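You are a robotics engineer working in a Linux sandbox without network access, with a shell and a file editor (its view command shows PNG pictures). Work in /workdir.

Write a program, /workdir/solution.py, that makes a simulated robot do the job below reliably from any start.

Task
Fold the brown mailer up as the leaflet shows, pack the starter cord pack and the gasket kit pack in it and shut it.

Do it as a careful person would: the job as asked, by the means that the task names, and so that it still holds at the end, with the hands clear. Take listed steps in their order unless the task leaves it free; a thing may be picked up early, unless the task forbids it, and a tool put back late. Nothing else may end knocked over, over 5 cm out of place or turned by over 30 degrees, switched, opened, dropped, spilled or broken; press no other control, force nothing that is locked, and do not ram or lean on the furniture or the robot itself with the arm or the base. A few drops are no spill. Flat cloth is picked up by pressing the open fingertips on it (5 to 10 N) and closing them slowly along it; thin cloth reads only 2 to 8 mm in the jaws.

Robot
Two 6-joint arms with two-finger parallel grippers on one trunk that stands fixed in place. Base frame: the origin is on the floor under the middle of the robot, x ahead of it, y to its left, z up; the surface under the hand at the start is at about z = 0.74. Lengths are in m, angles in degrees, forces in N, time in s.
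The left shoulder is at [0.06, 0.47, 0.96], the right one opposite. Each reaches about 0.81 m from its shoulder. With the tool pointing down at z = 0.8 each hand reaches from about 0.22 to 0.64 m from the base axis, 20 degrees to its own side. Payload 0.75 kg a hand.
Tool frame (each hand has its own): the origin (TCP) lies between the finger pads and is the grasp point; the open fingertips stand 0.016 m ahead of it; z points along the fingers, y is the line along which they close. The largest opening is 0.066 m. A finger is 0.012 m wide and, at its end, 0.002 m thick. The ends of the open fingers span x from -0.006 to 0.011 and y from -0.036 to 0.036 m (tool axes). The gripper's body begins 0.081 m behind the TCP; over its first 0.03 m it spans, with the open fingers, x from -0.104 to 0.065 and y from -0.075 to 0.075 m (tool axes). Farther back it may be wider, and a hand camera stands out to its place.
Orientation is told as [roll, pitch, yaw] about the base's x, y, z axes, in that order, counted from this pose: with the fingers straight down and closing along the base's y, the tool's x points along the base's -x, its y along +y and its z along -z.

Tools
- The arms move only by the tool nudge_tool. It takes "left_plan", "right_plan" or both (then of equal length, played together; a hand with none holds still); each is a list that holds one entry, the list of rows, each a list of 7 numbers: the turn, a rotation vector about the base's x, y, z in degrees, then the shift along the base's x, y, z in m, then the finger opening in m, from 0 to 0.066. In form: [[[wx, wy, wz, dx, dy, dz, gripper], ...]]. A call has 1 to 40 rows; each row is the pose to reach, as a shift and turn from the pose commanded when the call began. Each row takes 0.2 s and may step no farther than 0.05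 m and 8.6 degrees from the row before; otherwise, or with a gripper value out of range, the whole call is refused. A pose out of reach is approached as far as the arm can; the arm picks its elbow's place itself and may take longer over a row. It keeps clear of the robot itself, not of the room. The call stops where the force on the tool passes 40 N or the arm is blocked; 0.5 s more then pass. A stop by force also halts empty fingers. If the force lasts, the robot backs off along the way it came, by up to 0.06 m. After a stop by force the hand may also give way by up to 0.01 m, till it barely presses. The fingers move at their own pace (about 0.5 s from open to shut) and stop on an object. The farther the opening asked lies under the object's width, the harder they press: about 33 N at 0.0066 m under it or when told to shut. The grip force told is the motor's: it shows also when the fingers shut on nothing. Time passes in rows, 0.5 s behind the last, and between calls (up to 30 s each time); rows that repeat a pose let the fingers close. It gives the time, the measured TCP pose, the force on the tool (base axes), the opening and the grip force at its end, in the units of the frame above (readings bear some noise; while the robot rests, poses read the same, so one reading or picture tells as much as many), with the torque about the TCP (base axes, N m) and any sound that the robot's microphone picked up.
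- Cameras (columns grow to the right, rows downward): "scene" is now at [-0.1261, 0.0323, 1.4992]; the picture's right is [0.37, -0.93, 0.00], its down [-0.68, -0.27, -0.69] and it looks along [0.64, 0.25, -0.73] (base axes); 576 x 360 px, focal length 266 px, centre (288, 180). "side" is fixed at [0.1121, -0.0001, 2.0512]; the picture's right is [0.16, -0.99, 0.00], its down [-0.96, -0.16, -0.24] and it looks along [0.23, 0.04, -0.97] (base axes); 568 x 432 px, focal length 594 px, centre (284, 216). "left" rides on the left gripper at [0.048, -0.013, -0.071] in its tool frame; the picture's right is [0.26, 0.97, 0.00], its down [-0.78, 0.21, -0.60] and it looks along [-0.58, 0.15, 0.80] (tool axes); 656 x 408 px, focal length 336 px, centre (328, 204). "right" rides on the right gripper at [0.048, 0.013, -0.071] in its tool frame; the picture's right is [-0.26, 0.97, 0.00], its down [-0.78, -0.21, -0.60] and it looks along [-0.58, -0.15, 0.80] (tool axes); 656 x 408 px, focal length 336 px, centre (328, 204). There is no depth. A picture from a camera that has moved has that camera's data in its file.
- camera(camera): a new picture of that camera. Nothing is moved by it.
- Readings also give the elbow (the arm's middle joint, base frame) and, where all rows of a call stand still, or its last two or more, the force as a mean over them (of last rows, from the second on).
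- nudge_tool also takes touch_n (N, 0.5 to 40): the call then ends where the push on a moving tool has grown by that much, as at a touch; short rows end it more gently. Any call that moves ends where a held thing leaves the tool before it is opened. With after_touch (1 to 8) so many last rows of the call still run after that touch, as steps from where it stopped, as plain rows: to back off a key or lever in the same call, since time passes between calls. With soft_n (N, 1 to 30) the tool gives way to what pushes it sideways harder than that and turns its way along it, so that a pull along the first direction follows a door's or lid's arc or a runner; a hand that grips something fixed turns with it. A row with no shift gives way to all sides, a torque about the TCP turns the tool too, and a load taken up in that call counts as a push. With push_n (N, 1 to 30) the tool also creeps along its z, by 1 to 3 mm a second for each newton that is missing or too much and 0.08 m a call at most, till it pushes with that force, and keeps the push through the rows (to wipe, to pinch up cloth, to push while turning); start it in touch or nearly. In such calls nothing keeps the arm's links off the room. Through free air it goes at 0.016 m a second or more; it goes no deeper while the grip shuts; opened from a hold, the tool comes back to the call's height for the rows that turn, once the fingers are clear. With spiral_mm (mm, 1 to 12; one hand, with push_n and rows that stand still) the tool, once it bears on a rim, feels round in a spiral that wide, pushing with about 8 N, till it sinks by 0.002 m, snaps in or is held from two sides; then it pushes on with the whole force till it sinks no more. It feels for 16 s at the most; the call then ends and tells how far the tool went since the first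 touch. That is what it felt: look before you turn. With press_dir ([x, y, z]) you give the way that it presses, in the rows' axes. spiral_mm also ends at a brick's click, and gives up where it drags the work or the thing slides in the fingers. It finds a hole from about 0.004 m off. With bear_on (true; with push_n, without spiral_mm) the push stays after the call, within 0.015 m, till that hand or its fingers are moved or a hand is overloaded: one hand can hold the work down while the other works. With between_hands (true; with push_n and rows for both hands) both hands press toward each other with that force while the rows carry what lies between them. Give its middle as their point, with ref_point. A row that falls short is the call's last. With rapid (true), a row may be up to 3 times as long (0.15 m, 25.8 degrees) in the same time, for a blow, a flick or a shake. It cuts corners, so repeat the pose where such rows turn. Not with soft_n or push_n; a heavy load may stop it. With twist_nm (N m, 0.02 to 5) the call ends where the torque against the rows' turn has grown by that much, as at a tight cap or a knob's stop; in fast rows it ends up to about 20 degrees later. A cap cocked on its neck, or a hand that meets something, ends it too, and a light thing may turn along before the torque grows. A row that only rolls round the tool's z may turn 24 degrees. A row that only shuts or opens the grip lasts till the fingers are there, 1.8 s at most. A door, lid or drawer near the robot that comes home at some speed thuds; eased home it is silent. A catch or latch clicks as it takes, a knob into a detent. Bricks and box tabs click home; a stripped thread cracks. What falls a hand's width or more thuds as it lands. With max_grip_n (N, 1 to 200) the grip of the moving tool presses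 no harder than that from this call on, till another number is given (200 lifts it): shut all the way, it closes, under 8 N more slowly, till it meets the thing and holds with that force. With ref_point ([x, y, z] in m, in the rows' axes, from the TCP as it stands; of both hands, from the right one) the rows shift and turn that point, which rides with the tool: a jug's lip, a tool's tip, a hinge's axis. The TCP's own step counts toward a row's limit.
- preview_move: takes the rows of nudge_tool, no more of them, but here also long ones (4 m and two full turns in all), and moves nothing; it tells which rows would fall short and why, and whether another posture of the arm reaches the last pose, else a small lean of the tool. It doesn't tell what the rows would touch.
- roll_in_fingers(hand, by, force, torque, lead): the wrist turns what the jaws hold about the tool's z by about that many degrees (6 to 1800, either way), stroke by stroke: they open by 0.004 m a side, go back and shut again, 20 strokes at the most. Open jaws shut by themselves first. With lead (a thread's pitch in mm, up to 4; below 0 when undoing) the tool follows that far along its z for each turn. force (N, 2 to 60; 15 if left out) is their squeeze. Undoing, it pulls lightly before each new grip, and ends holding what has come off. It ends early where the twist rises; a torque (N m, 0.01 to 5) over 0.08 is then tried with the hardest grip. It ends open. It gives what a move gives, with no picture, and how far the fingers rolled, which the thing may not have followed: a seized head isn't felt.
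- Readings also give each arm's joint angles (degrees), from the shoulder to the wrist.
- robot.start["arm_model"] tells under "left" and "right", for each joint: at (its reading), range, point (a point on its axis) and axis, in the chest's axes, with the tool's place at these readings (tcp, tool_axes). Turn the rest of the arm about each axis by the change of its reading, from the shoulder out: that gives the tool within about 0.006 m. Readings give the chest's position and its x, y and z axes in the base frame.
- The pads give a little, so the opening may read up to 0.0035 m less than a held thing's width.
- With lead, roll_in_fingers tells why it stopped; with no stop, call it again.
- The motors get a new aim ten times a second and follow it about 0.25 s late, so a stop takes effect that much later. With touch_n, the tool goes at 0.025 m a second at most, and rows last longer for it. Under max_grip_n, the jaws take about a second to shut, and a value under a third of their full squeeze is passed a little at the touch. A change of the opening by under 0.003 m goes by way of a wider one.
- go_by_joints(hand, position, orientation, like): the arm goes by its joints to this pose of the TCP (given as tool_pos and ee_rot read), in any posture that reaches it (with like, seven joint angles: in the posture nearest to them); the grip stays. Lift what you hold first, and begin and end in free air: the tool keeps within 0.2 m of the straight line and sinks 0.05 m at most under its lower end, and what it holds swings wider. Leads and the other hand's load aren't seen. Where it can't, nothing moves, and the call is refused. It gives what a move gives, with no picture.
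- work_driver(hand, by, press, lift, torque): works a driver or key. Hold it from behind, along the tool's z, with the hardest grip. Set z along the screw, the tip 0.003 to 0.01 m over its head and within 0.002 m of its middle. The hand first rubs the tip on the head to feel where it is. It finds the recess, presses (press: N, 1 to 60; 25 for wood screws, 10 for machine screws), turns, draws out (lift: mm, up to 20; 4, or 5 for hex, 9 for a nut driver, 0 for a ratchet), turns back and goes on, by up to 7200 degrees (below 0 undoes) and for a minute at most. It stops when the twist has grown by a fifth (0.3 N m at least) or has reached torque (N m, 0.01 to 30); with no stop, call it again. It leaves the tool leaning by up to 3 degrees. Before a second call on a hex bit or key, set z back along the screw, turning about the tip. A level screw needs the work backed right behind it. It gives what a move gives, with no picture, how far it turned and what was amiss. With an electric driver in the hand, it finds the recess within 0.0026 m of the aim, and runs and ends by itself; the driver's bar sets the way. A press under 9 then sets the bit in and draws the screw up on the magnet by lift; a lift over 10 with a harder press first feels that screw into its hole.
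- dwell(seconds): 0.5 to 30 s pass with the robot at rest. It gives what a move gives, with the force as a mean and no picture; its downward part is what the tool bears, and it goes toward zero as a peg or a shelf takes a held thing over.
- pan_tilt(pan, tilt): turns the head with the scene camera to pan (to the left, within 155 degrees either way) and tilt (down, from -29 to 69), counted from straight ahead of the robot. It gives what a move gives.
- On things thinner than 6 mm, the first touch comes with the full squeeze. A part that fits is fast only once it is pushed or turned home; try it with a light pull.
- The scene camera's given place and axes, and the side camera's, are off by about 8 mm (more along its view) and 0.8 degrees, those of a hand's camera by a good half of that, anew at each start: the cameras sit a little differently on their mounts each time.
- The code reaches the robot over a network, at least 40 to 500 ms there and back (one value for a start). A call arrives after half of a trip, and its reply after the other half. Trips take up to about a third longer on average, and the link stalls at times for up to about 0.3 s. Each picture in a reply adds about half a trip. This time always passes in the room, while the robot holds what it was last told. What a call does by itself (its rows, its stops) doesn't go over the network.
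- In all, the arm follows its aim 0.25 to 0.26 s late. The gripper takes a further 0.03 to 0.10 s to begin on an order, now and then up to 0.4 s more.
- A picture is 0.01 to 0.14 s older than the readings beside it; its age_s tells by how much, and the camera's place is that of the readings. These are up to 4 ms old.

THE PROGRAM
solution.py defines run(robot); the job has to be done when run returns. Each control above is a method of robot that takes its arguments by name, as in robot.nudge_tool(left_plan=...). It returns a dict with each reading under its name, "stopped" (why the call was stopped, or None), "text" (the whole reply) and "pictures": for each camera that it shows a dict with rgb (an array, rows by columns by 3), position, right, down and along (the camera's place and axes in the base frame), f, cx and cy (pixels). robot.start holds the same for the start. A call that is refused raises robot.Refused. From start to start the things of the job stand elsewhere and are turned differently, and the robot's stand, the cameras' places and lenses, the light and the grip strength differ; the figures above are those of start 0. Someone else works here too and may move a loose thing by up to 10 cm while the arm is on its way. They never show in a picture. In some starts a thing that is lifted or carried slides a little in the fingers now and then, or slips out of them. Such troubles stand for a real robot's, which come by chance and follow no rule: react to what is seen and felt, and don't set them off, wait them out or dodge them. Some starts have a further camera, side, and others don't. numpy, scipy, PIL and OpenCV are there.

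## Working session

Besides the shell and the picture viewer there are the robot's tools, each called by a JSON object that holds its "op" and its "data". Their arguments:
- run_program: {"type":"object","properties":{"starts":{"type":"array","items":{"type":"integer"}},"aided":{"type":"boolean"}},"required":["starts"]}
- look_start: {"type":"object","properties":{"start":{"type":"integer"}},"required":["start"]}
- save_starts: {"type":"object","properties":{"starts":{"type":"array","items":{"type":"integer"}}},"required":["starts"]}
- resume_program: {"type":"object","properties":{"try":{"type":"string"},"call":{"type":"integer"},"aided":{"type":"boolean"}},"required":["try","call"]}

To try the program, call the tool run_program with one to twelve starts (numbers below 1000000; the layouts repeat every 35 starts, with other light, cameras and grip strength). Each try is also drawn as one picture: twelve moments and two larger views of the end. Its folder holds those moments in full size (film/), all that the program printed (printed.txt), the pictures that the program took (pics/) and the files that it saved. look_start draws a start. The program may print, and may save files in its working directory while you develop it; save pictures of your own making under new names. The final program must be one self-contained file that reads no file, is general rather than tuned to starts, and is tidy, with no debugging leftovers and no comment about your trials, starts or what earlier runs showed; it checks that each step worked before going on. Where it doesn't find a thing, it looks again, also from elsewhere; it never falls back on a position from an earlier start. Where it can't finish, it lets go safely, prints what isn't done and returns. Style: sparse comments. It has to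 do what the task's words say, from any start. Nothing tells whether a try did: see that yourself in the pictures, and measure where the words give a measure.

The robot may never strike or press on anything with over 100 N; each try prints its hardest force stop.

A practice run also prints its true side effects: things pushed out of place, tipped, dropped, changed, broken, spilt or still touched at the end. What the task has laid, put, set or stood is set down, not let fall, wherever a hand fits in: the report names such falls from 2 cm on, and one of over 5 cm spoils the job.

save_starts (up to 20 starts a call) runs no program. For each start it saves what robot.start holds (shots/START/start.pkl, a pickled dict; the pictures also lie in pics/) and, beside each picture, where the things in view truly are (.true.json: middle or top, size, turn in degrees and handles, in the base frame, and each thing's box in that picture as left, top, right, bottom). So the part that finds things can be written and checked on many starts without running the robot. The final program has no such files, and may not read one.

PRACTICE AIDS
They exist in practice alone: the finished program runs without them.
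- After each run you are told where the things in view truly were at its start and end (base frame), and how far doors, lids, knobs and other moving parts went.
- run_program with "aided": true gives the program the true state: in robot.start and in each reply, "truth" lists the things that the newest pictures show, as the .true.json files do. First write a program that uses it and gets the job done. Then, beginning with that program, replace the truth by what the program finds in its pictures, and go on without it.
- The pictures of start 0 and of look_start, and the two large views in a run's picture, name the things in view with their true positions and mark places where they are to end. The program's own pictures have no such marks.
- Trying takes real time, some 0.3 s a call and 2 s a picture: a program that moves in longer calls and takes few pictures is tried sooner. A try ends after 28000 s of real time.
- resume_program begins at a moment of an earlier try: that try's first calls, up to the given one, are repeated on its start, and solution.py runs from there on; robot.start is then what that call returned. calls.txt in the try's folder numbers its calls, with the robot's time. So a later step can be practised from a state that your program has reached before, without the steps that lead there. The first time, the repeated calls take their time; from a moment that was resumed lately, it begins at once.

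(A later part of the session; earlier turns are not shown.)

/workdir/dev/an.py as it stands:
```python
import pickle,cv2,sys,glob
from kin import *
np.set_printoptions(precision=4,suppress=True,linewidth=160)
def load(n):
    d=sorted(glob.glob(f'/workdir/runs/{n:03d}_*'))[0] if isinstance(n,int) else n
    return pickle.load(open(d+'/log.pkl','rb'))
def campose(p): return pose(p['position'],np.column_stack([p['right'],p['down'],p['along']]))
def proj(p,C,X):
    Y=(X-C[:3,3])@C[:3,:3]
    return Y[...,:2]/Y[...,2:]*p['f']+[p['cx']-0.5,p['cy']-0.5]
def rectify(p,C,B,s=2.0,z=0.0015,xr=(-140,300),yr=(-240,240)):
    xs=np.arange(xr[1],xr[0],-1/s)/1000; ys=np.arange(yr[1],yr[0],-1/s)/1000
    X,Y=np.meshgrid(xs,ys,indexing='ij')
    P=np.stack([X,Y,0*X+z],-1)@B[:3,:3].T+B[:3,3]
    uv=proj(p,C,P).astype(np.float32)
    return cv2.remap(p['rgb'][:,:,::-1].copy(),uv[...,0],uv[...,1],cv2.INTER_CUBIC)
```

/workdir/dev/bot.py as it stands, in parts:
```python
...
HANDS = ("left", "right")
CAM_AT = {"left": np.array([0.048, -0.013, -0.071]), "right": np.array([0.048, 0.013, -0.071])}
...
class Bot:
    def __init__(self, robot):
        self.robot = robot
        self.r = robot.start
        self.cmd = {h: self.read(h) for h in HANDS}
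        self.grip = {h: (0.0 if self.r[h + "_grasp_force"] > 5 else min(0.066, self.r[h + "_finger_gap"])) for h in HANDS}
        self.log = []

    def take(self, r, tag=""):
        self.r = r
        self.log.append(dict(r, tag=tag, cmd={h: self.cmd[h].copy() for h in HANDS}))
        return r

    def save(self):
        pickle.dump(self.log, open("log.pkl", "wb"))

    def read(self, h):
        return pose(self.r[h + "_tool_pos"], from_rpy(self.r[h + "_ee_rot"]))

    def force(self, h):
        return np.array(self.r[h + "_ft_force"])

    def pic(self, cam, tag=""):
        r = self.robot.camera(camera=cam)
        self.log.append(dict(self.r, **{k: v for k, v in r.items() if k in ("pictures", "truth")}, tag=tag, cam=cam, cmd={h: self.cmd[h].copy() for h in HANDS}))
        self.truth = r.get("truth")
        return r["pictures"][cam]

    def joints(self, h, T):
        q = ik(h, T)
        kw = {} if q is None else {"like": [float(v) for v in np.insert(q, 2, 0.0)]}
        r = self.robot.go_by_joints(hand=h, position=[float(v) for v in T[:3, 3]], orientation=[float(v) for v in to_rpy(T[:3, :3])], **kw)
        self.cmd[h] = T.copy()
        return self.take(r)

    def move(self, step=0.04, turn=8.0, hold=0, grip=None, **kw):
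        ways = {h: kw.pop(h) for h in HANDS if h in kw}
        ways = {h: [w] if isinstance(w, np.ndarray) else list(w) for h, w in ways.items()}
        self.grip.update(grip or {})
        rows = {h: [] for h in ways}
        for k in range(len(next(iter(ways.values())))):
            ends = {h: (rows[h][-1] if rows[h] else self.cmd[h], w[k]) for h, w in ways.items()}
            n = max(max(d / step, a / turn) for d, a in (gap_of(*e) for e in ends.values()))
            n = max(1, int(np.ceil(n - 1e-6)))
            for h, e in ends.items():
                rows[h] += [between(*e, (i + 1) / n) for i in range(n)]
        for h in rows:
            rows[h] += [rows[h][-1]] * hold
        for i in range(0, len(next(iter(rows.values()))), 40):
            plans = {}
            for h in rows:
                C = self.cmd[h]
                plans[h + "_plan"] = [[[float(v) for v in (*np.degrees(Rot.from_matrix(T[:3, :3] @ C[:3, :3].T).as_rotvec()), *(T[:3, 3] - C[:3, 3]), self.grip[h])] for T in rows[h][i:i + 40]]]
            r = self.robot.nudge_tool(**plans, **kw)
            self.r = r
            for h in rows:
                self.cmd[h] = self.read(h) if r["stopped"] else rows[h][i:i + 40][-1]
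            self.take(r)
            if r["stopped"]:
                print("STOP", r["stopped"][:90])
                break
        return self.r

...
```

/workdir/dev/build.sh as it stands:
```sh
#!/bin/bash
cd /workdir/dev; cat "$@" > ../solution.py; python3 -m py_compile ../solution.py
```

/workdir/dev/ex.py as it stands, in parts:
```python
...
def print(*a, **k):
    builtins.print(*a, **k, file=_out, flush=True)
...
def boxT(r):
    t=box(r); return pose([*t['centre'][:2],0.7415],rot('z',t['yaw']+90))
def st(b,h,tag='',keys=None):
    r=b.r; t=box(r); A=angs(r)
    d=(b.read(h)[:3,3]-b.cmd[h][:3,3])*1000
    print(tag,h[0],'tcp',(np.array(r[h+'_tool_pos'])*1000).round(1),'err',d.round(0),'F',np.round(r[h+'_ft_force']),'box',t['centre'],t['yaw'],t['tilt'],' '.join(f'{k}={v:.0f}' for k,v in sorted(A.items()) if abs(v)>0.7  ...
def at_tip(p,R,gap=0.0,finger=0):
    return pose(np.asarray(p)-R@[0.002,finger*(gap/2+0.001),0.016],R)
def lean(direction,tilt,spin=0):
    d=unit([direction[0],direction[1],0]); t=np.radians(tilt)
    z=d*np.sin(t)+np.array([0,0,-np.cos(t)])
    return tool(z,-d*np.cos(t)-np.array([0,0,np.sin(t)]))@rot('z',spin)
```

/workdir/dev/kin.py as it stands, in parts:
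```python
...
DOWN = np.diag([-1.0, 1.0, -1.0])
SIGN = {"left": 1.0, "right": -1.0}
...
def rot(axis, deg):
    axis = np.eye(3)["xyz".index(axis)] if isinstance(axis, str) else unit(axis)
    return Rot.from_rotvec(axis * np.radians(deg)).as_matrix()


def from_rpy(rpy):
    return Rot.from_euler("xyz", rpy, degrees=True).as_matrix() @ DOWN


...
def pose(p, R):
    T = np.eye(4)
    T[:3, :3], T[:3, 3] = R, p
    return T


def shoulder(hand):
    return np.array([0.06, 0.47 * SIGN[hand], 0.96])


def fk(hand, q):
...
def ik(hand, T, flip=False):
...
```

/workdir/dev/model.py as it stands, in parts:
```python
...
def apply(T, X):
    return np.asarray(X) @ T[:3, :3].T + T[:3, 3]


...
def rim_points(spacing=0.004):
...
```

```bash
cd /workdir; cat $(ls -d runs/* | tail -1)/out.txt
```

```text
hold r tcp [307.  -68.  764.3] err [ -0.  -2. -22.] F [-6. -9. 15.] box [0.307, -0.016, 0.741] -88.0 0  
time: 10.9
left_tool_pos: [0.2995, 0.3494, 0.9934]
left_ee_rot: [0.6, 1.3, 0.1]
left_ft_force: [5.8, -3.6, 0.5]
left_mean force: [5.75, -3.48, 0.77]
left_ft_torque: [0.02, 0.16, 0.06]
left_finger_gap: 0.0661
left_grasp_force: 0.0
left_joint angles: [26.7, -14.6, 0.0, 118.5, 0.1, 77.5, 26.7]
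left_elb
--- 55 0.066 0
above l tcp [296.4 228.3 802.5] err [-4.  1. -1.] F [-6.  3.  5.] box [0.307, -0.015, 0.741] -88.0 0  
STOP stopped in row 1 (left hand): the force on the tool changed by as much as was asked; the c
down l tcp [296.3 229.3 784.4] err [0. 0. 0.] F [-2.  5.  3.] box [0.307, -0.015, 0.741] -88.0 0  
z0 0.005871607512557442
y0.235 l tcp [299.2 213.  785.8] err [-2.  0. -2.] F [-4.  3. -1.] box [0.307, -0.015, 0.741] -88.0 0  
y0.225 l tcp [299.7 204.  786.8] err [-2.  1. -1.] F [-4.  5.  2.] box [0.307, -0.015, 0.741] -88.0 0  
y0.218 l tcp [300.4 203.7 786. ] err [-1.  8. -1.] F [-10.  24.  16.] box [0.307, -0.015, 0.741] -88.0 0  
y0.211 l tcp [302.3 199.  785.3] err [ 0. 10. -2.] F [-10.  28.  16.] box [0.31, -0.019, 0.741] -88.0 0  
STOP stopped in row 2 (left hand): the force on the tool passed its limit at 40 N (the readings
y0.204 l tcp [302.5 193.6 785.4] err [0. 0. 0.] F [-4.  3.  3.] box [0.311, -0.024, 0.741] -87.0 0  
z0.01 l tcp [300.  189.1 787.9] err [-2.  8. -6.] F [-0.  1. -4.] box [0.312, -0.028, 0.741] -87.0 0  
z0.018 l tcp [300.9 187.6 794.8] err [-1.  6. -8.] F [ 3. -1. -9.] box [0.312, -0.028, 0.742] -87.0 0  
z0.026 l tcp [302.2 186.9 803.8] err [ 0.  5. -7.] F [ 4. -2. -9.] box [0.312, -0.028, 0.742] -87.0 0  
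z0.035 l tcp [303.3 185.9 813.9] err [ 1.  4. -6.] F [ 6. -2. -9.] box [0.312, -0.028, 0.742] -87.0 0  
off l tcp [302.2 227.9 814.6] err [ 2.  0. -4.] F [ 8. -2. -8.] box [0.312, -0.028, 0.742] -87.0 0  
--- 35 0.066 0
above l tcp [302.5 205.9 802.9] err [1. 3. 4.] F [-1.  2.  3.] box [0.312, -0.028, 0.742] -87.0 0  
STOP stopped in row 1 (left hand): the force on the tool changed by as much as was asked; the c
down l tcp [302.3 206.5 778.6] err [0. 0. 0.] F [ 0. -1. -1.] box [0.312, -0.029, 0.742] -87.0 0  
z0 0.0044919684554405315
y0.235 l tcp [300.7 192.1 781.2] err [-2.  4. -0.] F [-6.  5.  1.] box [0.312, -0.029, 0.742] -87.0 0  
y0.225 l tcp [302.6 181.1 785.2] err [-1.  3.  4.] F [-7.  6.  4.] box [0.312, -0.029, 0.742] -87.0 0  
y0.218 l tcp [301.9 174.9 784.4] err [-2.  4.  3.] F [-6.  5.  5.] box [0.312, -0.029, 0.742] -87.0 0  
y0.211 l tcp [302.2 168.  783.2] err [-2.  4.  2.] F [-6.  6.  5.] box [0.312, -0.029, 0.742] -87.0 0  
y0.204 l tcp [302.8 159.9 783.6] err [-1.  3.  2.] F [-7.  7.  4.] box [0.312, -0.029, 0.742] -87.0 0  
z0.01 l tcp [300.3 161.7 782.1] err [-4.  5. -6.] F [-1.  1. -4.] box [0.312, -0.029, 0.742] -87.0 0  
z0.018 l tcp [300.4 162.5 787.7] err [-4.  5. -9.] F [ 2. -1. -7.] box [0.312, -0.029, 0.742] -87.0 0  
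z0.026 l tcp [299.7 162.7 794.8] err [ -5.   6. -10.] F [-1.  1. -6.] box [0.312, -0.029, 0.742] -87.0 0  
z0.035 l tcp [300.3 162.1 802.2] err [ -4.   5. -11.] F [-3.  0. -7.] box [0.312, -0.029, 0.742] -87.0 0  
off l tcp [303.4 203.7 809. ] err [ 2.  1. -5.] F [ 8. -6. -6.] box [0.312, -0.029, 0.742] -87.0 0  
--- 10 0.066 0
above l tcp [304.9 191.  793.4] err [2. 1. 5.] F [-1.  1.  4.] box [0.312, -0.029, 0.742] -87.0 0  
STOP stopped in row 1 (left hand): the force on the tool changed by as much as was asked; the c
down l tcp [305.7 190.3 763.1] err [0. 0. 0.] F [-2.  1. -0.] box [0.312, -0.029, 0.742] -87.0 0  
z0 -6.096208887096388e-05
y0.235 l tcp [303.4 176.7 767.6] err [0. 2. 1.] F [-6.  7.  2.] box [0.312, -0.029, 0.742] -87.0 0  
y0.225 l tcp [304.7 166.9 769.5] err [1. 2. 3.] F [-6.  8.  3.] box [0.312, -0.029, 0.742] -87.0 0  
y0.218 l tcp [305.6 159.5 769.1] err [1. 1. 3.] F [-6.  8.  2.] box [0.312, -0.029, 0.742] -87.0 0  
y0.211 l tcp [305.4 151.9 768.7] err [1. 1. 3.] F [-6.  8.  2.] box [0.312, -0.029, 0.742] -87.0 0  
y0.204 l tcp [305.6 144.5 768.5] err [1. 0. 2.] F [-6.  8.  3.] box [0.312, -0.029, 0.742] -87.0 0  
z0.01 l tcp [303.9 146.4 768.4] err [-1.  2. -5.] F [-3.  3. -1.] box [0.312, -0.029, 0.742] -87.0 0  
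z0.018 l tcp [301.4 148.  768.9] err [ -4.   4. -12.] F [ 2. -2. -7.] box [0.312, -0.029, 0.742] -87.0 0  
z0.026 l tcp [301.4 147.8 777.1] err [ -4.   4. -12.] F [ 1. -0. -6.] box [0.312, -0.029, 0.742] -87.0 0  
z0.035 l tcp [301.  148.  785.9] err [ -4.   4. -12.] F [-2.  2. -7.] box [0.312, -0.029, 0.742] -87.0 0  
off l tcp [302.5 189.  795.8] err [-0. -1. -7.] F [ 7. -8. -5.] box [0.312, -0.029, 0.742] -87.0 0  
--- 45 0 90
above l tcp [296.4 230.2 783.7] err [-2. -0.  4.] F [-7.  2.  6.] box [0.312, -0.029, 0.742] -87.0 0  
STOP stopped in row 1 (left hand): the force on the tool changed by as much as was asked; the c
down l tcp [297.4 230.6 764.8] err [0. 0. 0.] F [-1.  1. -1.] box [0.312, -0.029, 0.742] -87.0 0  
z0 0.010572077938642122
y0.235 l tcp [297.4 217.3 765.1] err [-2.  2. -3.] F [-4.  4. -0.] box [0.312, -0.029, 0.742] -87.0 0  
y0.225 l tcp [298.7 206.5 766.7] err [-1.  1. -1.] F [-6.  3.  1.] box [0.312, -0.029, 0.742] -87.0 0  
y0.218 l tcp [299.3 199.3 768.1] err [-1.  1.  0.] F [-5.  4.  3.] box [0.312, -0.029, 0.742] -87.0 0  
y0.211 l tcp [300.6 190.8 769.6] err [ 0. -1.  2.] F [-5.  5.  5.] box [0.312, -0.029, 0.742] -87.0 0  
y0.204 l tcp [302.2 183.5 769.9] err [ 1. -1.  2.] F [-6.  5.  6.] box [0.312, -0.029, 0.742] -87.0 0  
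z0.01 l tcp [300.  184.4 768.3] err [-1. -0. -7.] F [ 1. -0. -6.] box [0.312, -0.029, 0.742] -87.0 0  
z0.018 l tcp [300.7 183.9 775.4] err [-0. -1. -7.] F [ 3. -2. -9.] box [0.312, -0.029, 0.742] -87.0 0  
z0.026 l tcp [301.8 183.2 783.3] err [ 1. -1. -8.] F [ 6. -4. -9.] box [0.312, -0.029, 0.742] -87.0 0  
z0.035 l tcp [302.1 182.9 792.4] err [ 1. -2. -7.] F [ 5. -4. -8.] box [0.312, -0.029, 0.742] -87.0 0  
off l tcp [300.5 227.5 788.8] err [ 2. -3. -5.] F [ 7. -4. -9.] box [0.312, -0.029, 0.742] -87.0 0  
```

```bash
cd /workdir/dev && python3 - <<'E'
s=open('bot.py').read()
s=s.replace('''        self.log = []
''','''        self.log = []
        self.mem = {}
        if self.r["time"] > 0:
            import glob
            for f in sorted(glob.glob("/workdir/runs/*/lite.pkl"), reverse=True):
                L = pickle.load(open(f, "rb"))
                hit = [i for i, e in enumerate(L) if e["time"] == self.r["time"] and all(e[h + "_tool_pos"] == self.r[h + "_tool_pos"] for h in HANDS)]
                if hit:
                    self.log = L[:hit[0] + 1]
                    e = self.log[-1]
                    self.cmd = {h: e["cmd"][h].copy() for h in HANDS}
                    self.grip = dict(e["grip"])
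                    self.mem = pickle.loads(e["mem"])
                    print("resumed", f, hit[0] + 1)
                    break
            else:
                print("NO RESUME STATE")
''')
s=s.replace("self.log.append(dict(r, tag=tag, cmd=","self.log.append(dict(r, tag=tag, grip=dict(self.grip), mem=pickle.dumps(self.mem), cmd=")
s=s.replace("tag=tag, cam=cam, cmd=","tag=tag, cam=cam, grip=dict(self.grip), mem=pickle.dumps(self.mem), cmd=")
s=s.replace('''open("log.pkl", "wb"))''','''open("log.pkl", "wb"))
        pickle.dump([{k: v for k, v in e.items() if k not in ("pictures", "cam")} for e in self.log], open("lite.pkl", "wb"))''')
s=s.replace('''self.cmd[h] = self.read(h) if r["stopped"] else rows[h][i:i + 40][-1]''','''self.cmd[h] = self.read(h) if r["stopped"] or "push_n" in kw or "soft_n" in kw else rows[h][i:i + 40][-1]''')
open('bot.py','w').write(s)
s=open('ex.py').read()
s=s.replace("print(tag,h[0],'tcp'","print(f'#{len(b.log)}',tag,h[0],'tcp'").replace("'box',t['centre'],t['yaw'],t['tilt']","'box',[round(v*1000) for v in t['centre']],round(t['yaw']),t['tilt'] or ''")
s+='''
np.set_printoptions(suppress=True,linewidth=200)
def shift(T,d):
    return pose(T[:3,3]+d,T[:3,:3])
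'''
open('ex.py','w').write(s)
E
cat > e3.py <<'E'
def run(robot):
    b = Bot(robot)
    try: go(b,robot)
    finally: b.save()
def go(b,robot):
    park = {h: pose([0.3, 0.35*SIGN[h], 1.0], DOWN) for h in HANDS}
    b.joints('left', park['left'])
    for tilt,gap,spin in [(60,0.066,0),(35,0.066,0),(10,0.066,0),(15,0,90)]:
        print('---',tilt,gap,spin)
        B=boxT(b.r)
        R=lean(B[:3,:3]@[0,-1,0],tilt,spin)
        f=1 if spin==0 else 0
        P=lambda y,z:at_tip(apply(B,[0,y,z]),R,gap,f)
        b.move(left=[P(0.245,0.05),P(0.245,0.02)],grip={'left':gap})
        b.move(left=P(0.245,-0.01),touch_n=4); st(b,'left','down')
        d=B[:3,:3]@[0,-1,0]
        for k in (0.016,0.006,0.005,0.005):
            b.move(left=shift(b.cmd['left'],d*k),step=0.003,push_n=2,press_dir=[0,0,-1]); st(b,'left',f'y{k}')
            if k==0.016: print([l for l in b.r['text'].split('\n') if ':' not in l or not l.startswith(('left_','right_'))])
        b.pic('left')
        for k in range(4):
            b.move(left=shift(b.cmd['left'],d*0.003+[0,0,0.005]),step=0.003); st(b,'left',f'z{k}')
        b.move(left=P(0.25,0.04)); st(b,'left','off')
E
./build.sh kin.py bot.py model.py ex.py e3.py; head -8 ../runs/007_start4/calls.txt
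```

```text
1 1.7 s go_by_joints
2 3.6 s go_by_joints
3 4.9 s pan_tilt
4 5.2 s camera
5 7.9 s nudge_tool
6 10.9 s nudge_tool
7 13.2 s nudge_tool
8 14.3 s nudge_tool
```

{"op": "resume_program", "data": {"try": "007_start4", "call": 6, "aided": true}}

```text
start 4: the program ran to its end; ended at 77 s after 49 calls; force stops 0; side effects: mailer is still touched; picture: runs/008_start4/film.png
truly, at the start (base frame, m): brown mailer middle [0.304, -0.021, 0.741], turned -88.0 degrees; starter cord pack middle [0.364, 0.355, 0.749], turned -8.0 degrees; brown mailer inside top [0.308, -0.021, 0.743], turned -88.0 degrees; gasket kit pack middle [0.498, -0.245, 0.749], turned 27.0 degrees; brown mailer left back ear middle [0.386, 0.097, 0.741], turned to 0.0 degrees (shut 90.0, open 0.0); brown mailer left inner wall middle [0.296, 0.173, 0.741], turned to 0.0 degrees (shut 90.0, open 0.0); brown mailer left wall top middle [0.297, 0.139, 0.741], turned to 0.0 degrees (shut 90.0, open 0.0); brown mailer left outer wall middle [0.299, 0.104, 0.741], turned to -0.0 degrees (shut 90.0, open 0.0); brown mailer left lid wing middle [0.474, 0.091, 0.741], turned to 0.0 degrees (shut 90.0, open 0.0); brown mailer right outer wall middle [0.309, -0.146, 0.741], turned to -0.0 degrees (shut 90.0, open 0.0); brown mailer right front ear middle [0.222, -0.14, 0.741], turned to -0.0 degrees (shut 90.0, open 0.0); brown mailer left front ear middle [0.213, 0.09, 0.741], turned to -0.0 degrees (shut 90.0, open 0.0); brown mailer front wall middle [0.217, -0.025, 0.741], turned to 0.0 degrees (shut 90.0, open 0.0); brown mailer back wall middle [0.392, -0.017, 0.741], turned to -0.0 degrees (shut 90.0, open 0.0); brown mailer right wall top middle [0.311, -0.181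, 0.741], turned to 0.0 degrees (shut 90.0, open 0.0); brown mailer right back ear middle [0.396, -0.132, 0.741], turned to 0.0 degrees (shut 90.0, open 0.0)
truly, at the end (base frame, m): brown mailer middle [0.313, -0.033, 0.741], turned -87.0 degrees; starter cord pack middle [0.364, 0.355, 0.749], turned -8.0 degrees; brown mailer inside top [0.317, -0.033, 0.743], turned -87.0 degrees; gasket kit pack middle [0.498, -0.245, 0.749], turned 27.0 degrees; brown mailer left inner wall middle [0.301, 0.16, 0.742], turned to 1.0 degrees (shut 90.0, open 0.0); brown mailer right outer wall middle [0.321, -0.158, 0.742], turned to 0.2 degrees (shut 90.0, open 0.0); brown mailer left wall top middle [0.303, 0.126, 0.742], turned to 0.6 degrees (shut 90.0, open 0.0); brown mailer front wall middle [0.225, -0.039, 0.742], turned to 0.2 degrees (shut 90.0, open 0.0); brown mailer back wall middle [0.401, -0.028, 0.742], turned to 0.0 degrees (shut 90.0, open 0.0); brown mailer right front ear middle [0.233, -0.153, 0.742], turned to 0.0 degrees (shut 90.0, open 0.0); brown mailer left outer wall middle [0.305, 0.091, 0.742], turned to 0.0 degrees (shut 90.0, open 0.0); brown mailer right back ear middle [0.406, -0.143, 0.742], turned to 0.0 degrees (shut 90.0, open 0.0); brown mailer right wall top middle [0.323, -0.193, 0.742], turned to -0.0 degrees (shut 90.0, open 0.0); brown mailer left front ear middle [0.219, 0.076, 0.742], turned to 0.0 degrees (shut 90.0, open 0.0); brown mailer left back ear middle [0.392, 0.087, 0.742], turned to 0.3 degrees (shut 90.0, open 0.0); brown mailer right inner wall middle [0.325, -0.227, 0.742], turned to -0.0 degrees (shut 90.0, open 0.0)
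truly, parts that move: brown mailer left back ear turns from 90 (shut) to 0 (open) degrees: 0 at the start, 0 to 0.3 on the way, 0.3 at the end; brown mailer left inner wall turns from 90 (shut) to 0 (open) degrees: 0 at the start, 0 to 3.9 on the way, 1 at the end; brown mailer left wall top turns from 90 (shut) to 0 (open) degrees: 0 at the start, -0.1 to 2.8 on the way, 0.6 at the end; brown mailer left outer wall turns from 90 (shut) to 0 (open) degrees: -0 at the start, -0 to 0.3 on the way, 0 at the end; brown mailer left lid wing turns from 90 (shut) to 0 (open) degrees: 0 at the start, 0 to 0 on the way, 0 at the end; brown mailer right outer wall turns from 90 (shut) to 0 (open) degrees: -0 at the start, -0 to 0.4 on the way, 0.2 at the end; brown mailer right front ear turns from 90 (shut) to 0 (open) degrees: -0 at the start, -0 to -0 on the way, 0 at the end; brown mailer left front ear turns from 90 (shut) to 0 (open) degrees: -0 at the start, -0 to -0 on the way, 0 at the end
```

```bash
cd /workdir; cat $(ls -d runs/* | tail -1)/out.txt
```

```text
NO RESUME STATE
--- 60 0.066 0
STOP stopped in row 1 (left hand): the force on the tool changed by as much as was asked; the c
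#3 down l tcp [295.9 226.6 784.9] err [0. 0. 0.] F [-1.  3.  0.] box [307, -16, 741] -88   
#4 y0.016 l tcp [294.9 211.2 786.3] err [0. 0. 0.] F [-5.  3.  1.] box [307, -15, 741] -88   
['time: 17.9', "left joints allow a turn about the tool's z of: [90.0, -250.0]", 'chest position: [-0.0002, 0.0, 0.9601]', 'chest axes: [[1.0, 0.0, 0.0002], [0.0, 1.0, 0.0001], [-0.0002, -0.0001, 1.0]]', 'head pan, tilt: [0.1, 55.0]']
#5 y0.006 l tcp [295.6 208.  786.1] err [0. 0. 0.] F [-8. 15. 12.] box [307, -15, 741] -88   
#6 y0.005 l tcp [296.4 207.6 785.4] err [0. 0. 0.] F [-10.  27.  18.] box [307, -15, 741] -88   
#7 y0.005 l tcp [296.5 206.1 785.7] err [0. 0. 0.] F [-9. 32. 15.] box [308, -16, 741] -88   
#9 z0 l tcp [295.8 201.6 785.7] err [-1. -2. -5.] F [-4. 21.  1.] box [309, -20, 741] -87   
#10 z1 l tcp [296.  200.4 785.9] err [ -1.   0. -10.] F [-6. 24. -6.] box [309, -20, 741] -87   
#11 z2 l tcp [293.8 195.3 789.7] err [ -3.  -2. -11.] F [-4. 17. -8.] box [310, -25, 741] -86  innerL=2 topL=2 
#12 z3 l tcp [294.3 194.1 793.8] err [ -3.  -0. -12.] F [-3. 22. -8.] box [310, -25, 741] -86  innerL=4 topL=3 
#13 off l tcp [300.3 216.2 818.8] err [  1. -15.  -0.] F [ 6. -4. -8.] box [311, -25, 741] -87   
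--- 35 0.066 0
STOP stopped in row 1 (left hand): the force on the tool changed by as much as was asked; the c
#15 down l tcp [301.7 191.5 778.8] err [0. 0. 0.] F [ 0. -0.  0.] box [311, -24, 741] -87   
#16 y0.016 l tcp [302.7 180.4 780.6] err [0. 0. 0.] F [-6. 11.  5.] box [311, -23, 741] -87   
['time: 33.8', "left joints allow a turn about the tool's z of: [130.0, -220.0]", 'chest position: [-0.0002, 0.0001, 0.9601]', 'chest axes: [[1.0, 0.0, 0.0002], [0.0, 1.0, 0.0], [-0.0002, 0.0, 1.0]]', 'head pan, tilt: [0.1, 55.0]']
#17 y0.006 l tcp [304.7 179.8 778.5] err [0. 0. 0.] F [-10.  23.  12.] box [311, -23, 741] -87   
#18 y0.005 l tcp [306.2 178.9 778.3] err [0. 0. 0.] F [-10.  28.  12.] box [312, -24, 741] -87   
#19 y0.005 l tcp [307.4 174.9 778.2] err [0. 0. 0.] F [-7. 25.  6.] box [312, -28, 741] -87   
#21 z0 l tcp [307.3 174.4 777.9] err [-0.  2. -5.] F [-5. 28.  3.] box [313, -28, 741] -87   
#22 z1 l tcp [307.  173.8 778. ] err [ -1.   5. -10.] F [-4. 26. -0.] box [312, -28, 741] -87   
#23 z2 l tcp [303.3 169.1 778.9] err [ -5.   3. -14.] F [ 0. 20. -4.] box [312, -33, 741] -86   
#24 z3 l tcp [303.  167.9 779.5] err [ -5.   5. -19.] F [-2. 22. -8.] box [312, -34, 741] -86  innerL=1 topL=1 
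#25 off l tcp [296.1 186.4 813.4] err [ -5. -20.  -1.] F [ 6. -6. -7.] box [312, -34, 741] -87   
--- 10 0.066 0
STOP stopped in row 1 (left hand): the force on the tool changed by as much as was asked; the c
#27 down l tcp [301.3 164.4 767. ] err [0. 0. 0.] F [0. 1. 1.] box [312, -33, 741] -87   
#28 y0.016 l tcp [301.7 151.8 767.2] err [0. 0. 0.] F [-6. 10.  6.] box [312, -33, 741] -87   
['time: 50.1', "left joints allow a turn about the tool's z of: [210.0, -130.0]", 'chest position: [-0.0002, 0.0, 0.9601]', 'chest axes: [[1.0, 0.0, 0.0002], [0.0, 1.0, 0.0001], [-0.0002, -0.0001, 1.0]]', 'head pan, tilt: [0.1, 55.0]']
#29 y0.006 l tcp [302.1 146.8 767.2] err [0. 0. 0.] F [-6. 11.  8.] box [312, -33, 741] -87   
#30 y0.005 l tcp [302.  141.4 767.1] err [0. 0. 0.] F [-6. 12.  8.] box [313, -33, 741] -87   
#31 y0.005 l tcp [302.7 135.9 767.3] err [0. 0. 0.] F [-6. 11.  7.] box [313, -33, 741] -87   
#33 z0 l tcp [301.6 131.6 769.1] err [-1. -1. -3.] F [-6.  9.  3.] box [313, -33, 741] -87   
#34 z1 l tcp [302.2 130.3 771.1] err [-1.  0. -6.] F [-6.  7. -0.] box [313, -33, 741] -87   
#35 z2 l tcp [299.7 128.6 772.4] err [ -3.   2. -10.] F [-4.  6. -2.] box [313, -33, 741] -87   
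#36 z3 l tcp [299.4 127.1 774. ] err [ -4.   3. -13.] F [-3.  4. -5.] box [313, -33, 741] -87   
#37 off l tcp [299.2 179.7 792.1] err [ -3.  -5. -11.] F [ 7. -7. -6.] box [313, -32, 741] -87   
--- 15 0 90
STOP stopped in row 1 (left hand): the force on the tool changed by as much as was asked; the c
#39 down l tcp [301.7 209.9 759.7] err [0. 0. 0.] F [-3.  2.  1.] box [313, -32, 741] -87   
#40 y0.016 l tcp [303.  200.8 759.8] err [0. 0. 0.] F [-10.  19.  14.] box [313, -32, 741] -87   
['time: 67.4', "left joints allow a turn about the tool's z of: [100.0, -250.0]", 'chest position: [-0.0003, 0.0001, 0.9601]', 'chest axes: [[1.0, 0.0, 0.0004], [0.0, 1.0, 0.0], [-0.0004, 0.0, 1.0]]', 'head pan, tilt: [0.1, 55.0]']
#41 y0.006 l tcp [302.8 200.6 759.8] err [0. 0. 0.] F [-9. 24. 10.] box [313, -32, 741] -87   
#42 y0.005 l tcp [302.9 200.1 759.7] err [0. 0. 0.] F [-12.  31.  15.] box [313, -32, 741] -87   
#43 y0.005 l tcp [303.2 199.3 759.7] err [0. 0. 0.] F [-10.  32.   7.] box [313, -33, 741] -87   
#45 z0 l tcp [303.  198.1 760.8] err [-0.  2. -4.] F [-7. 32.  2.] box [313, -34, 741] -87   
#46 z1 l tcp [302.8 196.8 762.2] err [-1.  3. -8.] F [-6. 32.  1.] box [313, -35, 741] -86  innerL=2 
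#47 z2 l tcp [302.5 195.6 763.9] err [ -1.   5. -11.] F [-5. 31. -2.] box [313, -36, 741] -86  innerL=2 topL=1 
#48 z3 l tcp [300.9 171.4 774.7] err [ -3. -16.  -5.] F [-1.  2. -7.] box [313, -34, 741] -86  innerL=1 
#49 off l tcp [299.6 197.5 797.1] err [ -0. -22.  -0.] F [ 7. -8. -6.] box [313, -34, 741] -87  innerL=1 
```

```bash
cd /workdir/dev && cat >> kin.py <<'E'


def jacobian(hand, q):
    s = -SIGN[hand]
    T, e, w = fk(hand, q)
    R1 = rot("z", s * q[0])
    R3 = R1 @ rot("y", q[1] + q[2])
    axes = [np.array([0, 0, s]), R1[:, 1], R1[:, 1], s * R3[:, 2], (R3 @ rot("z", s * q[3]))[:, 1], s * T[:3, 2]]
    at = [shoulder(hand)] * 2 + [e, w, w, w]
    return np.array([[*np.cross(a, T[:3, 3] - p), *a] for a, p in zip(axes, at)]).T
E
cat > t4.py <<'E'
from an import *
def grav(h,q):
    T,e,w=fk(h,q); J=jacobian(h,q); sh=shoulder(h); g=np.array([0,0,-9.81])
    A=J[3:].T; at=[sh,sh,e,w,w,w]
    out=np.zeros((6,4))
    for j in range(6):
        for k,(v,first) in enumerate([(e-sh,1),(w-e,2),(T[:3,2],5),(T[:3,0],5)]):
            if j<=first: out[j,k]=A[j]@np.cross(v,g)
    return out
if __name__=='__main__':
  for runs in ([4,5],[6,7,8]):
    for h in SIGN:
        D=[]
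        for n in runs:
            for e in load(n):
                if 'cam' in e or e['stopped']: continue
                T=pose(e[h+'_tool_pos'],from_rpy(e[h+'_ee_rot']))
                q=ik(h,T); qc=ik(h,e['cmd'][h])
                if q is None or qc is None or np.allclose(T,e['cmd'][h]): continue
                if np.abs(q-np.delete(e[h+'_joint angles'],2)).max()>2: continue
                if n>6 and h=='right': continue
                tau=jacobian(h,q).T@np.r_[e[h+'_ft_force'],e[h+'_ft_torque']]
                D.append((q,qc,tau,grav(h,q)))
        if len(D)<15: continue
        q,qc,tau,G=map(np.array,zip(*D))
        print(runs,h,len(D))
        for j in range(6):
            A=np.column_stack([np.radians(q-qc)[:,j],G[:,j]])
            w=np.ones(len(A))
            for it in range(10):
                x=np.linalg.lstsq(A*w[:,None],tau[:,j]*w,rcond=1e-6)[0]; r=tau[:,j]-A@x; w=1/np.sqrt(1+(r/(2*np.median(abs(r))))**2)
            print(j,x.round(3),'res',np.median(abs(r)).round(3),'tau pct',np.percentile(tau[:,j],[5,25,50,75,95]).round(2),'dq',np.percentile((q-qc)[:,j],[5,50,95]).round(2))
E
python3 t4.py
```

```text
[4, 5] left 64
0 [32.117  0.     0.     0.     0.   ] res 0.323 tau pct [-0.77  0.02  0.21  0.52  2.57] dq [-0.21  0.08  0.71]
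1 [137.534   0.416  -0.887  -0.09   -0.091] res 0.477 tau pct [-7.47 -1.11  0.15  0.53  1.07] dq [-2.51  0.45  1.55]
2 [236.91   -0.     -0.866   0.353  -0.055] res 0.72 tau pct [-2.96 -1.12  0.03  2.08  3.89] dq [-0.15  0.41  1.09]
3 [37.188 -0.     0.     0.067 -0.011] res 0.141 tau pct [-0.41 -0.09  0.09  0.24  0.71] dq [-0.35 -0.07  1.14]
4 [78.832  0.    -0.     0.823  0.05 ] res 0.395 tau pct [-2.1  -0.93 -0.19  1.94  2.59] dq [-0.42  0.01  0.81]
5 [0.086 0.    0.    0.    0.003] res 0.035 tau pct [-0.09 -0.04  0.    0.03  0.07] dq [-0.58  0.13  0.46]
[4, 5] right 64
0 [4.573 0.    0.    0.    0.   ] res 0.183 tau pct [-0.6  -0.06  0.09  0.26  0.63] dq [-0.24  0.17  0.37]
1 [10.852 -0.234  0.636 -0.102  0.202] res 0.182 tau pct [-1.06 -0.1   0.16  0.32  0.7 ] dq [-0.13  0.31  1.41]
2 [174.611  -0.      0.928  -0.22    0.398] res 1.188 tau pct [-2.8  -1.22  0.37  1.17  3.05] dq [-0.13  0.25  0.9 ]
3 [ 1.982  0.     0.     0.094 -0.011] res 0.136 tau pct [-0.41 -0.09  0.04  0.14  0.3 ] dq [-0.31  0.    0.28]
4 [-32.557   0.     -0.      0.041   0.015] res 0.762 tau pct [-1.52 -0.8   0.12  0.71  2.  ] dq [-0.57  0.14  0.39]
5 [ 2.51   0.     0.    -0.     0.005] res 0.02 tau pct [-0.05 -0.02  0.    0.03  0.05] dq [-0.59  0.03  0.38]
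[6, 7, 8] left 118
0 [4.205 0.    0.    0.    0.   ] res 0.369 tau pct [-4.95 -0.84 -0.16  0.1   0.58] dq [-1.01 -0.08  0.9 ]
1 [73.78   1.103 -0.348 -0.212  0.043] res 0.657 tau pct [-1.58 -0.11  0.87  2.14  4.61] dq [-1.01  0.91  1.8 ]
2 [105.695  -0.      0.308   0.586   0.205] res 1.506 tau pct [-2.93 -1.53  1.76  3.04  7.33] dq [-1.24  0.02  1.22]
3 [ 7.4    0.     0.    -0.001  0.017] res 0.289 tau pct [-1.73 -0.52 -0.1   0.2   0.67] dq [-2.34 -0.01  0.81]
4 [ 0.731 -0.     0.     0.106  0.019] res 0.961 tau pct [-2.31 -1.31 -0.26  0.65  1.8 ] dq [-0.75 -0.    0.83]
5 [ 0.008  0.     0.     0.    -0.002] res 0.042 tau pct [-0.07 -0.02  0.03  0.05  0.11] dq [-1.43  0.17  1.98]
[6, 7, 8] right 41
0 [-32.358   0.      0.      0.      0.   ] res 0.192 tau pct [-0.58 -0.24 -0.06  0.08  0.35] dq [-0.04  0.04  0.08]
1 [-773.139   25.912  -35.55   -20.196  -13.692] res 0.22 tau pct [-0.63 -0.35 -0.06  0.13  0.67] dq [-0.07 -0.05  0.  ]
2 [37.249  0.     3.427  0.598  1.49 ] res 0.195 tau pct [-1.79 -0.51 -0.19 -0.03  0.11] dq [0.   0.46 0.5 ]
3 [18.232  0.    -0.     0.02   0.013] res 0.031 tau pct [-0.04 -0.01  0.02  0.05  0.1 ] dq [0.01 0.37 0.39]
4 [ 8.55   0.    -0.     1.251  0.176] res 0.089 tau pct [-0.75 -0.16 -0.06  0.02  0.11] dq [-0.46 -0.34  0.18]
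5 [ 4.223  0.     0.     0.    -0.007] res 0.014 tau pct [-0.04 -0.01  0.    0.03  0.05] dq [-0.35 -0.35  0.21]
```

```bash
cd /workdir/dev && cat >> ex.py <<'E'
def run(robot):
    b = Bot(robot)
    try: go(b,robot)
    finally: b.save()
E
cat > e4.py <<'E'
def go(b,robot):
    rng=np.random.default_rng(1)
    park = {h: pose([0.3, 0.35*SIGN[h], 1.0], DOWN) for h in HANDS}
    for h in HANDS: b.joints(h, park[h])
    b.take(robot.pan_tilt(pan=0, tilt=55)); b.pic('scene'); b.pic('side')
    B=boxT(robot.start); RX=apply(B,rim_points()[0])
    for h in HANDS:
        s=SIGN[h]
        for i in range(22):
            for tr in range(5000):
                tilt=rng.uniform(0,55); az=np.radians(rng.uniform(-170,0))
                R=lean([np.cos(az),s*np.sin(az)],tilt,rng.uniform(-180,180))
                T=pose([rng.uniform(0.24,0.45),s*rng.uniform(-0.05,0.25),rng.uniform(0.83,0.93)],R)
                q=ik(h,T)
                if q is None or q[2]<40 or abs(q[3])>80 or not 20<q[4]<110 or abs(q[5])>150: continue
                if fk(h,q)[2][0]<0.2: continue
                c=apply(T,CAM_AT[h]); A=R@np.array([[0.26*s,0.97,0],[-0.78,0.21*s,-0.6],[-0.58,0.15*s,0.8]]).T
                Y=(RX-c)@A; u=Y[:,:2]/Y[:,2:]*336
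                vis=(Y[:,2]>0.05)&(abs(u[:,0])<320)&(abs(u[:,1])<200)&((u[:,1]<-90)|(abs(u[:,0])<110))
                if vis.sum()>170: break
            qs=[ik(h,b.cmd[h])+(q-ik(h,b.cmd[h]))*t for t in np.linspace(0,1,6)[1:]]
            b.move(**{h:[fk(h,v)[0] for v in qs]},step=0.045,hold=2); b.pic(h,'cal')
            d=rng.normal(size=3)*[0.01,0.01,0.01]
            b.move(**{h:shift(b.cmd[h],d)},step=0.005)
        b.joints(h,park[h])
E
./build.sh kin.py bot.py model.py ex.py e4.py
```

```text
(no output)
```

{"op": "run_program", "data": {"starts": [4,2], "aided": true}}

```text
start 4: the program ran to its end; ended at 276 s after 140 calls; force stops 0; side effects: none; picture: runs/009_start4/film.png
truly, at the start (base frame, m): brown mailer middle [0.304, -0.021, 0.741], turned -88.0 degrees; starter cord pack middle [0.364, 0.355, 0.749], turned -8.0 degrees; brown mailer inside top [0.308, -0.021, 0.743], turned -88.0 degrees; gasket kit pack middle [0.498, -0.245, 0.749], turned 27.0 degrees; brown mailer left back ear middle [0.386, 0.097, 0.741], turned to 0.0 degrees (shut 90.0, open 0.0); brown mailer left inner wall middle [0.296, 0.173, 0.741], turned to 0.0 degrees (shut 90.0, open 0.0); brown mailer left wall top middle [0.297, 0.139, 0.741], turned to 0.0 degrees (shut 90.0, open 0.0); brown mailer left outer wall middle [0.299, 0.104, 0.741], turned to -0.0 degrees (shut 90.0, open 0.0); brown mailer left lid wing middle [0.474, 0.091, 0.741], turned to 0.0 degrees (shut 90.0, open 0.0); brown mailer right outer wall middle [0.309, -0.146, 0.741], turned to -0.0 degrees (shut 90.0, open 0.0); brown mailer right front ear middle [0.222, -0.14, 0.741], turned to -0.0 degrees (shut 90.0, open 0.0); brown mailer left front ear middle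 [0.213, 0.09, 0.741], turned to -0.0 degrees (shut 90.0, open 0.0); brown mailer front wall middle [0.217, -0.025, 0.741], turned to 0.0 degrees (shut 90.0, open 0.0); brown mailer back wall middle [0.392, -0.017, 0.741], turned to -0.0 degrees (shut 90.0, open 0.0); brown mailer right wall top middle [0.311, -0.181, 0.741], turned to 0.0 degrees (shut 90.0, open 0.0); brown mailer right back ear middle [0.396, -0.132, 0.741], turned to 0.0 degrees (shut 90.0, open 0.0)
truly, at the end (base frame, m): brown mailer middle [0.304, -0.021, 0.741], turned -88.0 degrees; starter cord pack middle [0.364, 0.355, 0.749], turned -8.0 degrees; brown mailer inside top [0.308, -0.021, 0.743], turned -88.0 degrees; gasket kit pack middle [0.498, -0.245, 0.749], turned 27.0 degrees; brown mailer right inner wall middle [0.312, -0.215, 0.741], turned to 0.0 degrees (shut 90.0, open 0.0); brown mailer right wall top middle [0.311, -0.181, 0.741], turned to 0.0 degrees (shut 90.0, open 0.0); brown mailer left inner wall middle [0.296, 0.173, 0.741], turned to 0.0 degrees (shut 90.0, open 0.0); brown mailer right outer wall middle [0.309, -0.146, 0.741], turned to -0.0 degrees (shut 90.0, open 0.0); brown mailer left wall top middle [0.297, 0.139, 0.741], turned to 0.0 degrees (shut 90.0, open 0.0); brown mailer right front ear middle [0.222, -0.14, 0.741], turned to -0.0 degrees (shut 90.0, open 0.0); brown mailer right back ear middle [0.396, -0.132, 0.741], turned to 0.0 degrees (shut 90.0, open 0.0); brown mailer left outer wall middle [0.299, 0.104, 0.741], turned to -0.0 degrees (shut 90.0, open 0.0); brown mailer left back ear middle [0.386, 0.097, 0.741], turned to 0.0 degrees (shut 90.0, open 0.0); brown mailer left front ear middle [0.213, 0.09, 0.741], turned to -0.0 degrees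 (shut 90.0, open 0.0); brown mailer right lid wing middle [0.483, -0.119, 0.741], turned to 0.0 degrees (shut 90.0, open 0.0); brown mailer left lid wing middle [0.474, 0.091, 0.741], turned to 0.0 degrees (shut 90.0, open 0.0)
truly, parts that move: brown mailer left back ear turns from 90 (shut) to 0 (open) degrees: 0 at the start, 0 to 0 on the way, 0 at the end; brown mailer left inner wall turns from 90 (shut) to 0 (open) degrees: 0 at the start, 0 to 0 on the way, 0 at the end; brown mailer left wall top turns from 90 (shut) to 0 (open) degrees: 0 at the start, 0 to 0 on the way, 0 at the end; brown mailer left outer wall turns from 90 (shut) to 0 (open) degrees: -0 at the start, -0 to -0 on the way, -0 at the end; brown mailer left lid wing turns from 90 (shut) to 0 (open) degrees: 0 at the start, 0 to 0 on the way, 0 at the end; brown mailer right outer wall turns from 90 (shut) to 0 (open) degrees: -0 at the start, -0 to -0 on the way, -0 at the end; brown mailer right front ear turns from 90 (shut) to 0 (open) degrees: -0 at the start, -0 to -0 on the way, -0 at the end; brown mailer left front ear turns from 90 (shut) to 0 (open) degrees: -0 at the start, -0 to -0 on the way, -0 at the end

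start 2: the program ran to its end; ended at 210 s after 139 calls; force stops 0; side effects: none; picture: runs/009_start2/film.png
truly, at the start (base frame, m): brown mailer middle [0.338, 0.032, 0.741], turned -91.0 degrees; starter cord pack middle [0.521, 0.374, 0.749], turned -152.0 degrees; brown mailer inside top [0.342, 0.032, 0.743], turned -91.0 degrees; gasket kit pack middle [0.534, -0.236, 0.749], turned 174.0 degrees; brown mailer right outer wall middle [0.335, -0.093, 0.741], turned to -0.0 degrees (shut 90.0, open 0.0); brown mailer right wall top middle [0.334, -0.128, 0.741], turned to 0.0 degrees (shut 90.0, open 0.0); brown mailer right inner wall middle [0.334, -0.162, 0.741], turned to 0.0 degrees (shut 90.0, open 0.0); brown mailer right back ear middle [0.422, -0.085, 0.741], turned to 0.0 degrees (shut 90.0, open 0.0); brown mailer right front ear middle [0.249, -0.081, 0.741], turned to -0.0 degrees (shut 90.0, open 0.0); brown mailer left inner wall middle [0.343, 0.226, 0.741], turned to 0.0 degrees (shut 90.0, open 0.0); brown mailer left wall top middle [0.342, 0.191, 0.741], turned to 0.0 degrees (shut 90.0, open 0.0); brown mailer back wall middle [0.426, 0.03, 0.741], turned to -0.0 degrees (shut 90.0, open 0.0); brown mailer front wall middle [0.25, 0.034, 0.741], turned to 0.0 degrees (shut 90.0, open 0.0); brown mailer left outer wall middle [0.341, 0.157, 0.741], turned to -0.0 degrees (shut 90.0, open 0.0); brown mailer left back ear middle [0.427, 0.145, 0.741], turned to 0.0 degrees (shut 90.0, open 0.0); brown mailer right lid wing middle [0.511, -0.078, 0.741], turned to 0.0 degrees (shut 90.0, open 0.0)
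truly, at the end (base frame, m): brown mailer middle [0.338, 0.032, 0.741], turned -91.0 degrees; starter cord pack middle [0.521, 0.374, 0.749], turned -152.0 degrees; brown mailer inside top [0.342, 0.032, 0.743], turned -91.0 degrees; gasket kit pack middle [0.534, -0.236, 0.749], turned 174.0 degrees; brown mailer left inner wall middle [0.343, 0.226, 0.741], turned to 0.0 degrees (shut 90.0, open 0.0); brown mailer left wall top middle [0.342, 0.191, 0.741], turned to 0.0 degrees (shut 90.0, open 0.0); brown mailer right inner wall middle [0.334, -0.162, 0.741], turned to 0.0 degrees (shut 90.0, open 0.0); brown mailer left outer wall middle [0.341, 0.157, 0.741], turned to -0.0 degrees (shut 90.0, open 0.0); brown mailer left front ear middle [0.254, 0.149, 0.741], turned to -0.0 degrees (shut 90.0, open 0.0); brown mailer right wall top middle [0.334, -0.128, 0.741], turned to 0.0 degrees (shut 90.0, open 0.0); brown mailer left back ear middle [0.427, 0.145, 0.741], turned to 0.0 degrees (shut 90.0, open 0.0); brown mailer right outer wall middle [0.335, -0.093, 0.741], turned to -0.0 degrees (shut 90.0, open 0.0); brown mailer right front ear middle [0.249, -0.081, 0.741], turned to -0.0 degrees (shut 90.0, open 0.0); brown mailer right back ear middle [0.422, -0.085, 0.741], turned to 0.0 degrees (shut 90.0, open 0.0); brown mailer left lid wing middle [0.515, 0.133, 0.741], turned to 0.0 degrees (shut 90.0, open 0.0); brown mailer front wall middle [0.25, 0.034, 0.741], turned to 0.0 degrees (shut 90.0, open 0.0)
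truly, parts that move: brown mailer right outer wall turns from 90 (shut) to 0 (open) degrees: -0 at the start, -0 to -0 on the way, -0 at the end; brown mailer right wall top turns from 90 (shut) to 0 (open) degrees: 0 at the start, 0 to 0 on the way, 0 at the end; brown mailer right inner wall turns from 90 (shut) to 0 (open) degrees: 0 at the start, 0 to 0 on the way, 0 at the end; brown mailer right back ear turns from 90 (shut) to 0 (open) degrees: 0 at the start, 0 to 0 on the way, 0 at the end; brown mailer right front ear turns from 90 (shut) to 0 (open) degrees: -0 at the start, -0 to -0 on the way, -0 at the end; brown mailer left inner wall turns from 90 (shut) to 0 (open) degrees: 0 at the start, 0 to 0 on the way, 0 at the end; brown mailer left wall top turns from 90 (shut) to 0 (open) degrees: 0 at the start, 0 to 0 on the way, 0 at the end; brown mailer back wall turns from 90 (shut) to 0 (open) degrees: -0 at the start, -0 to -0 on the way, -0 at the end
```

```bash
cd /workdir; ls runs; cat runs/009*/out.txt runs/010*/out.txt
```

```text
003_start0
004_start0
005_start0
006_start4
007_start4
008_start4
009_start2
009_start4cat: 'runs/010*/out.txt': No such file or directory
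```

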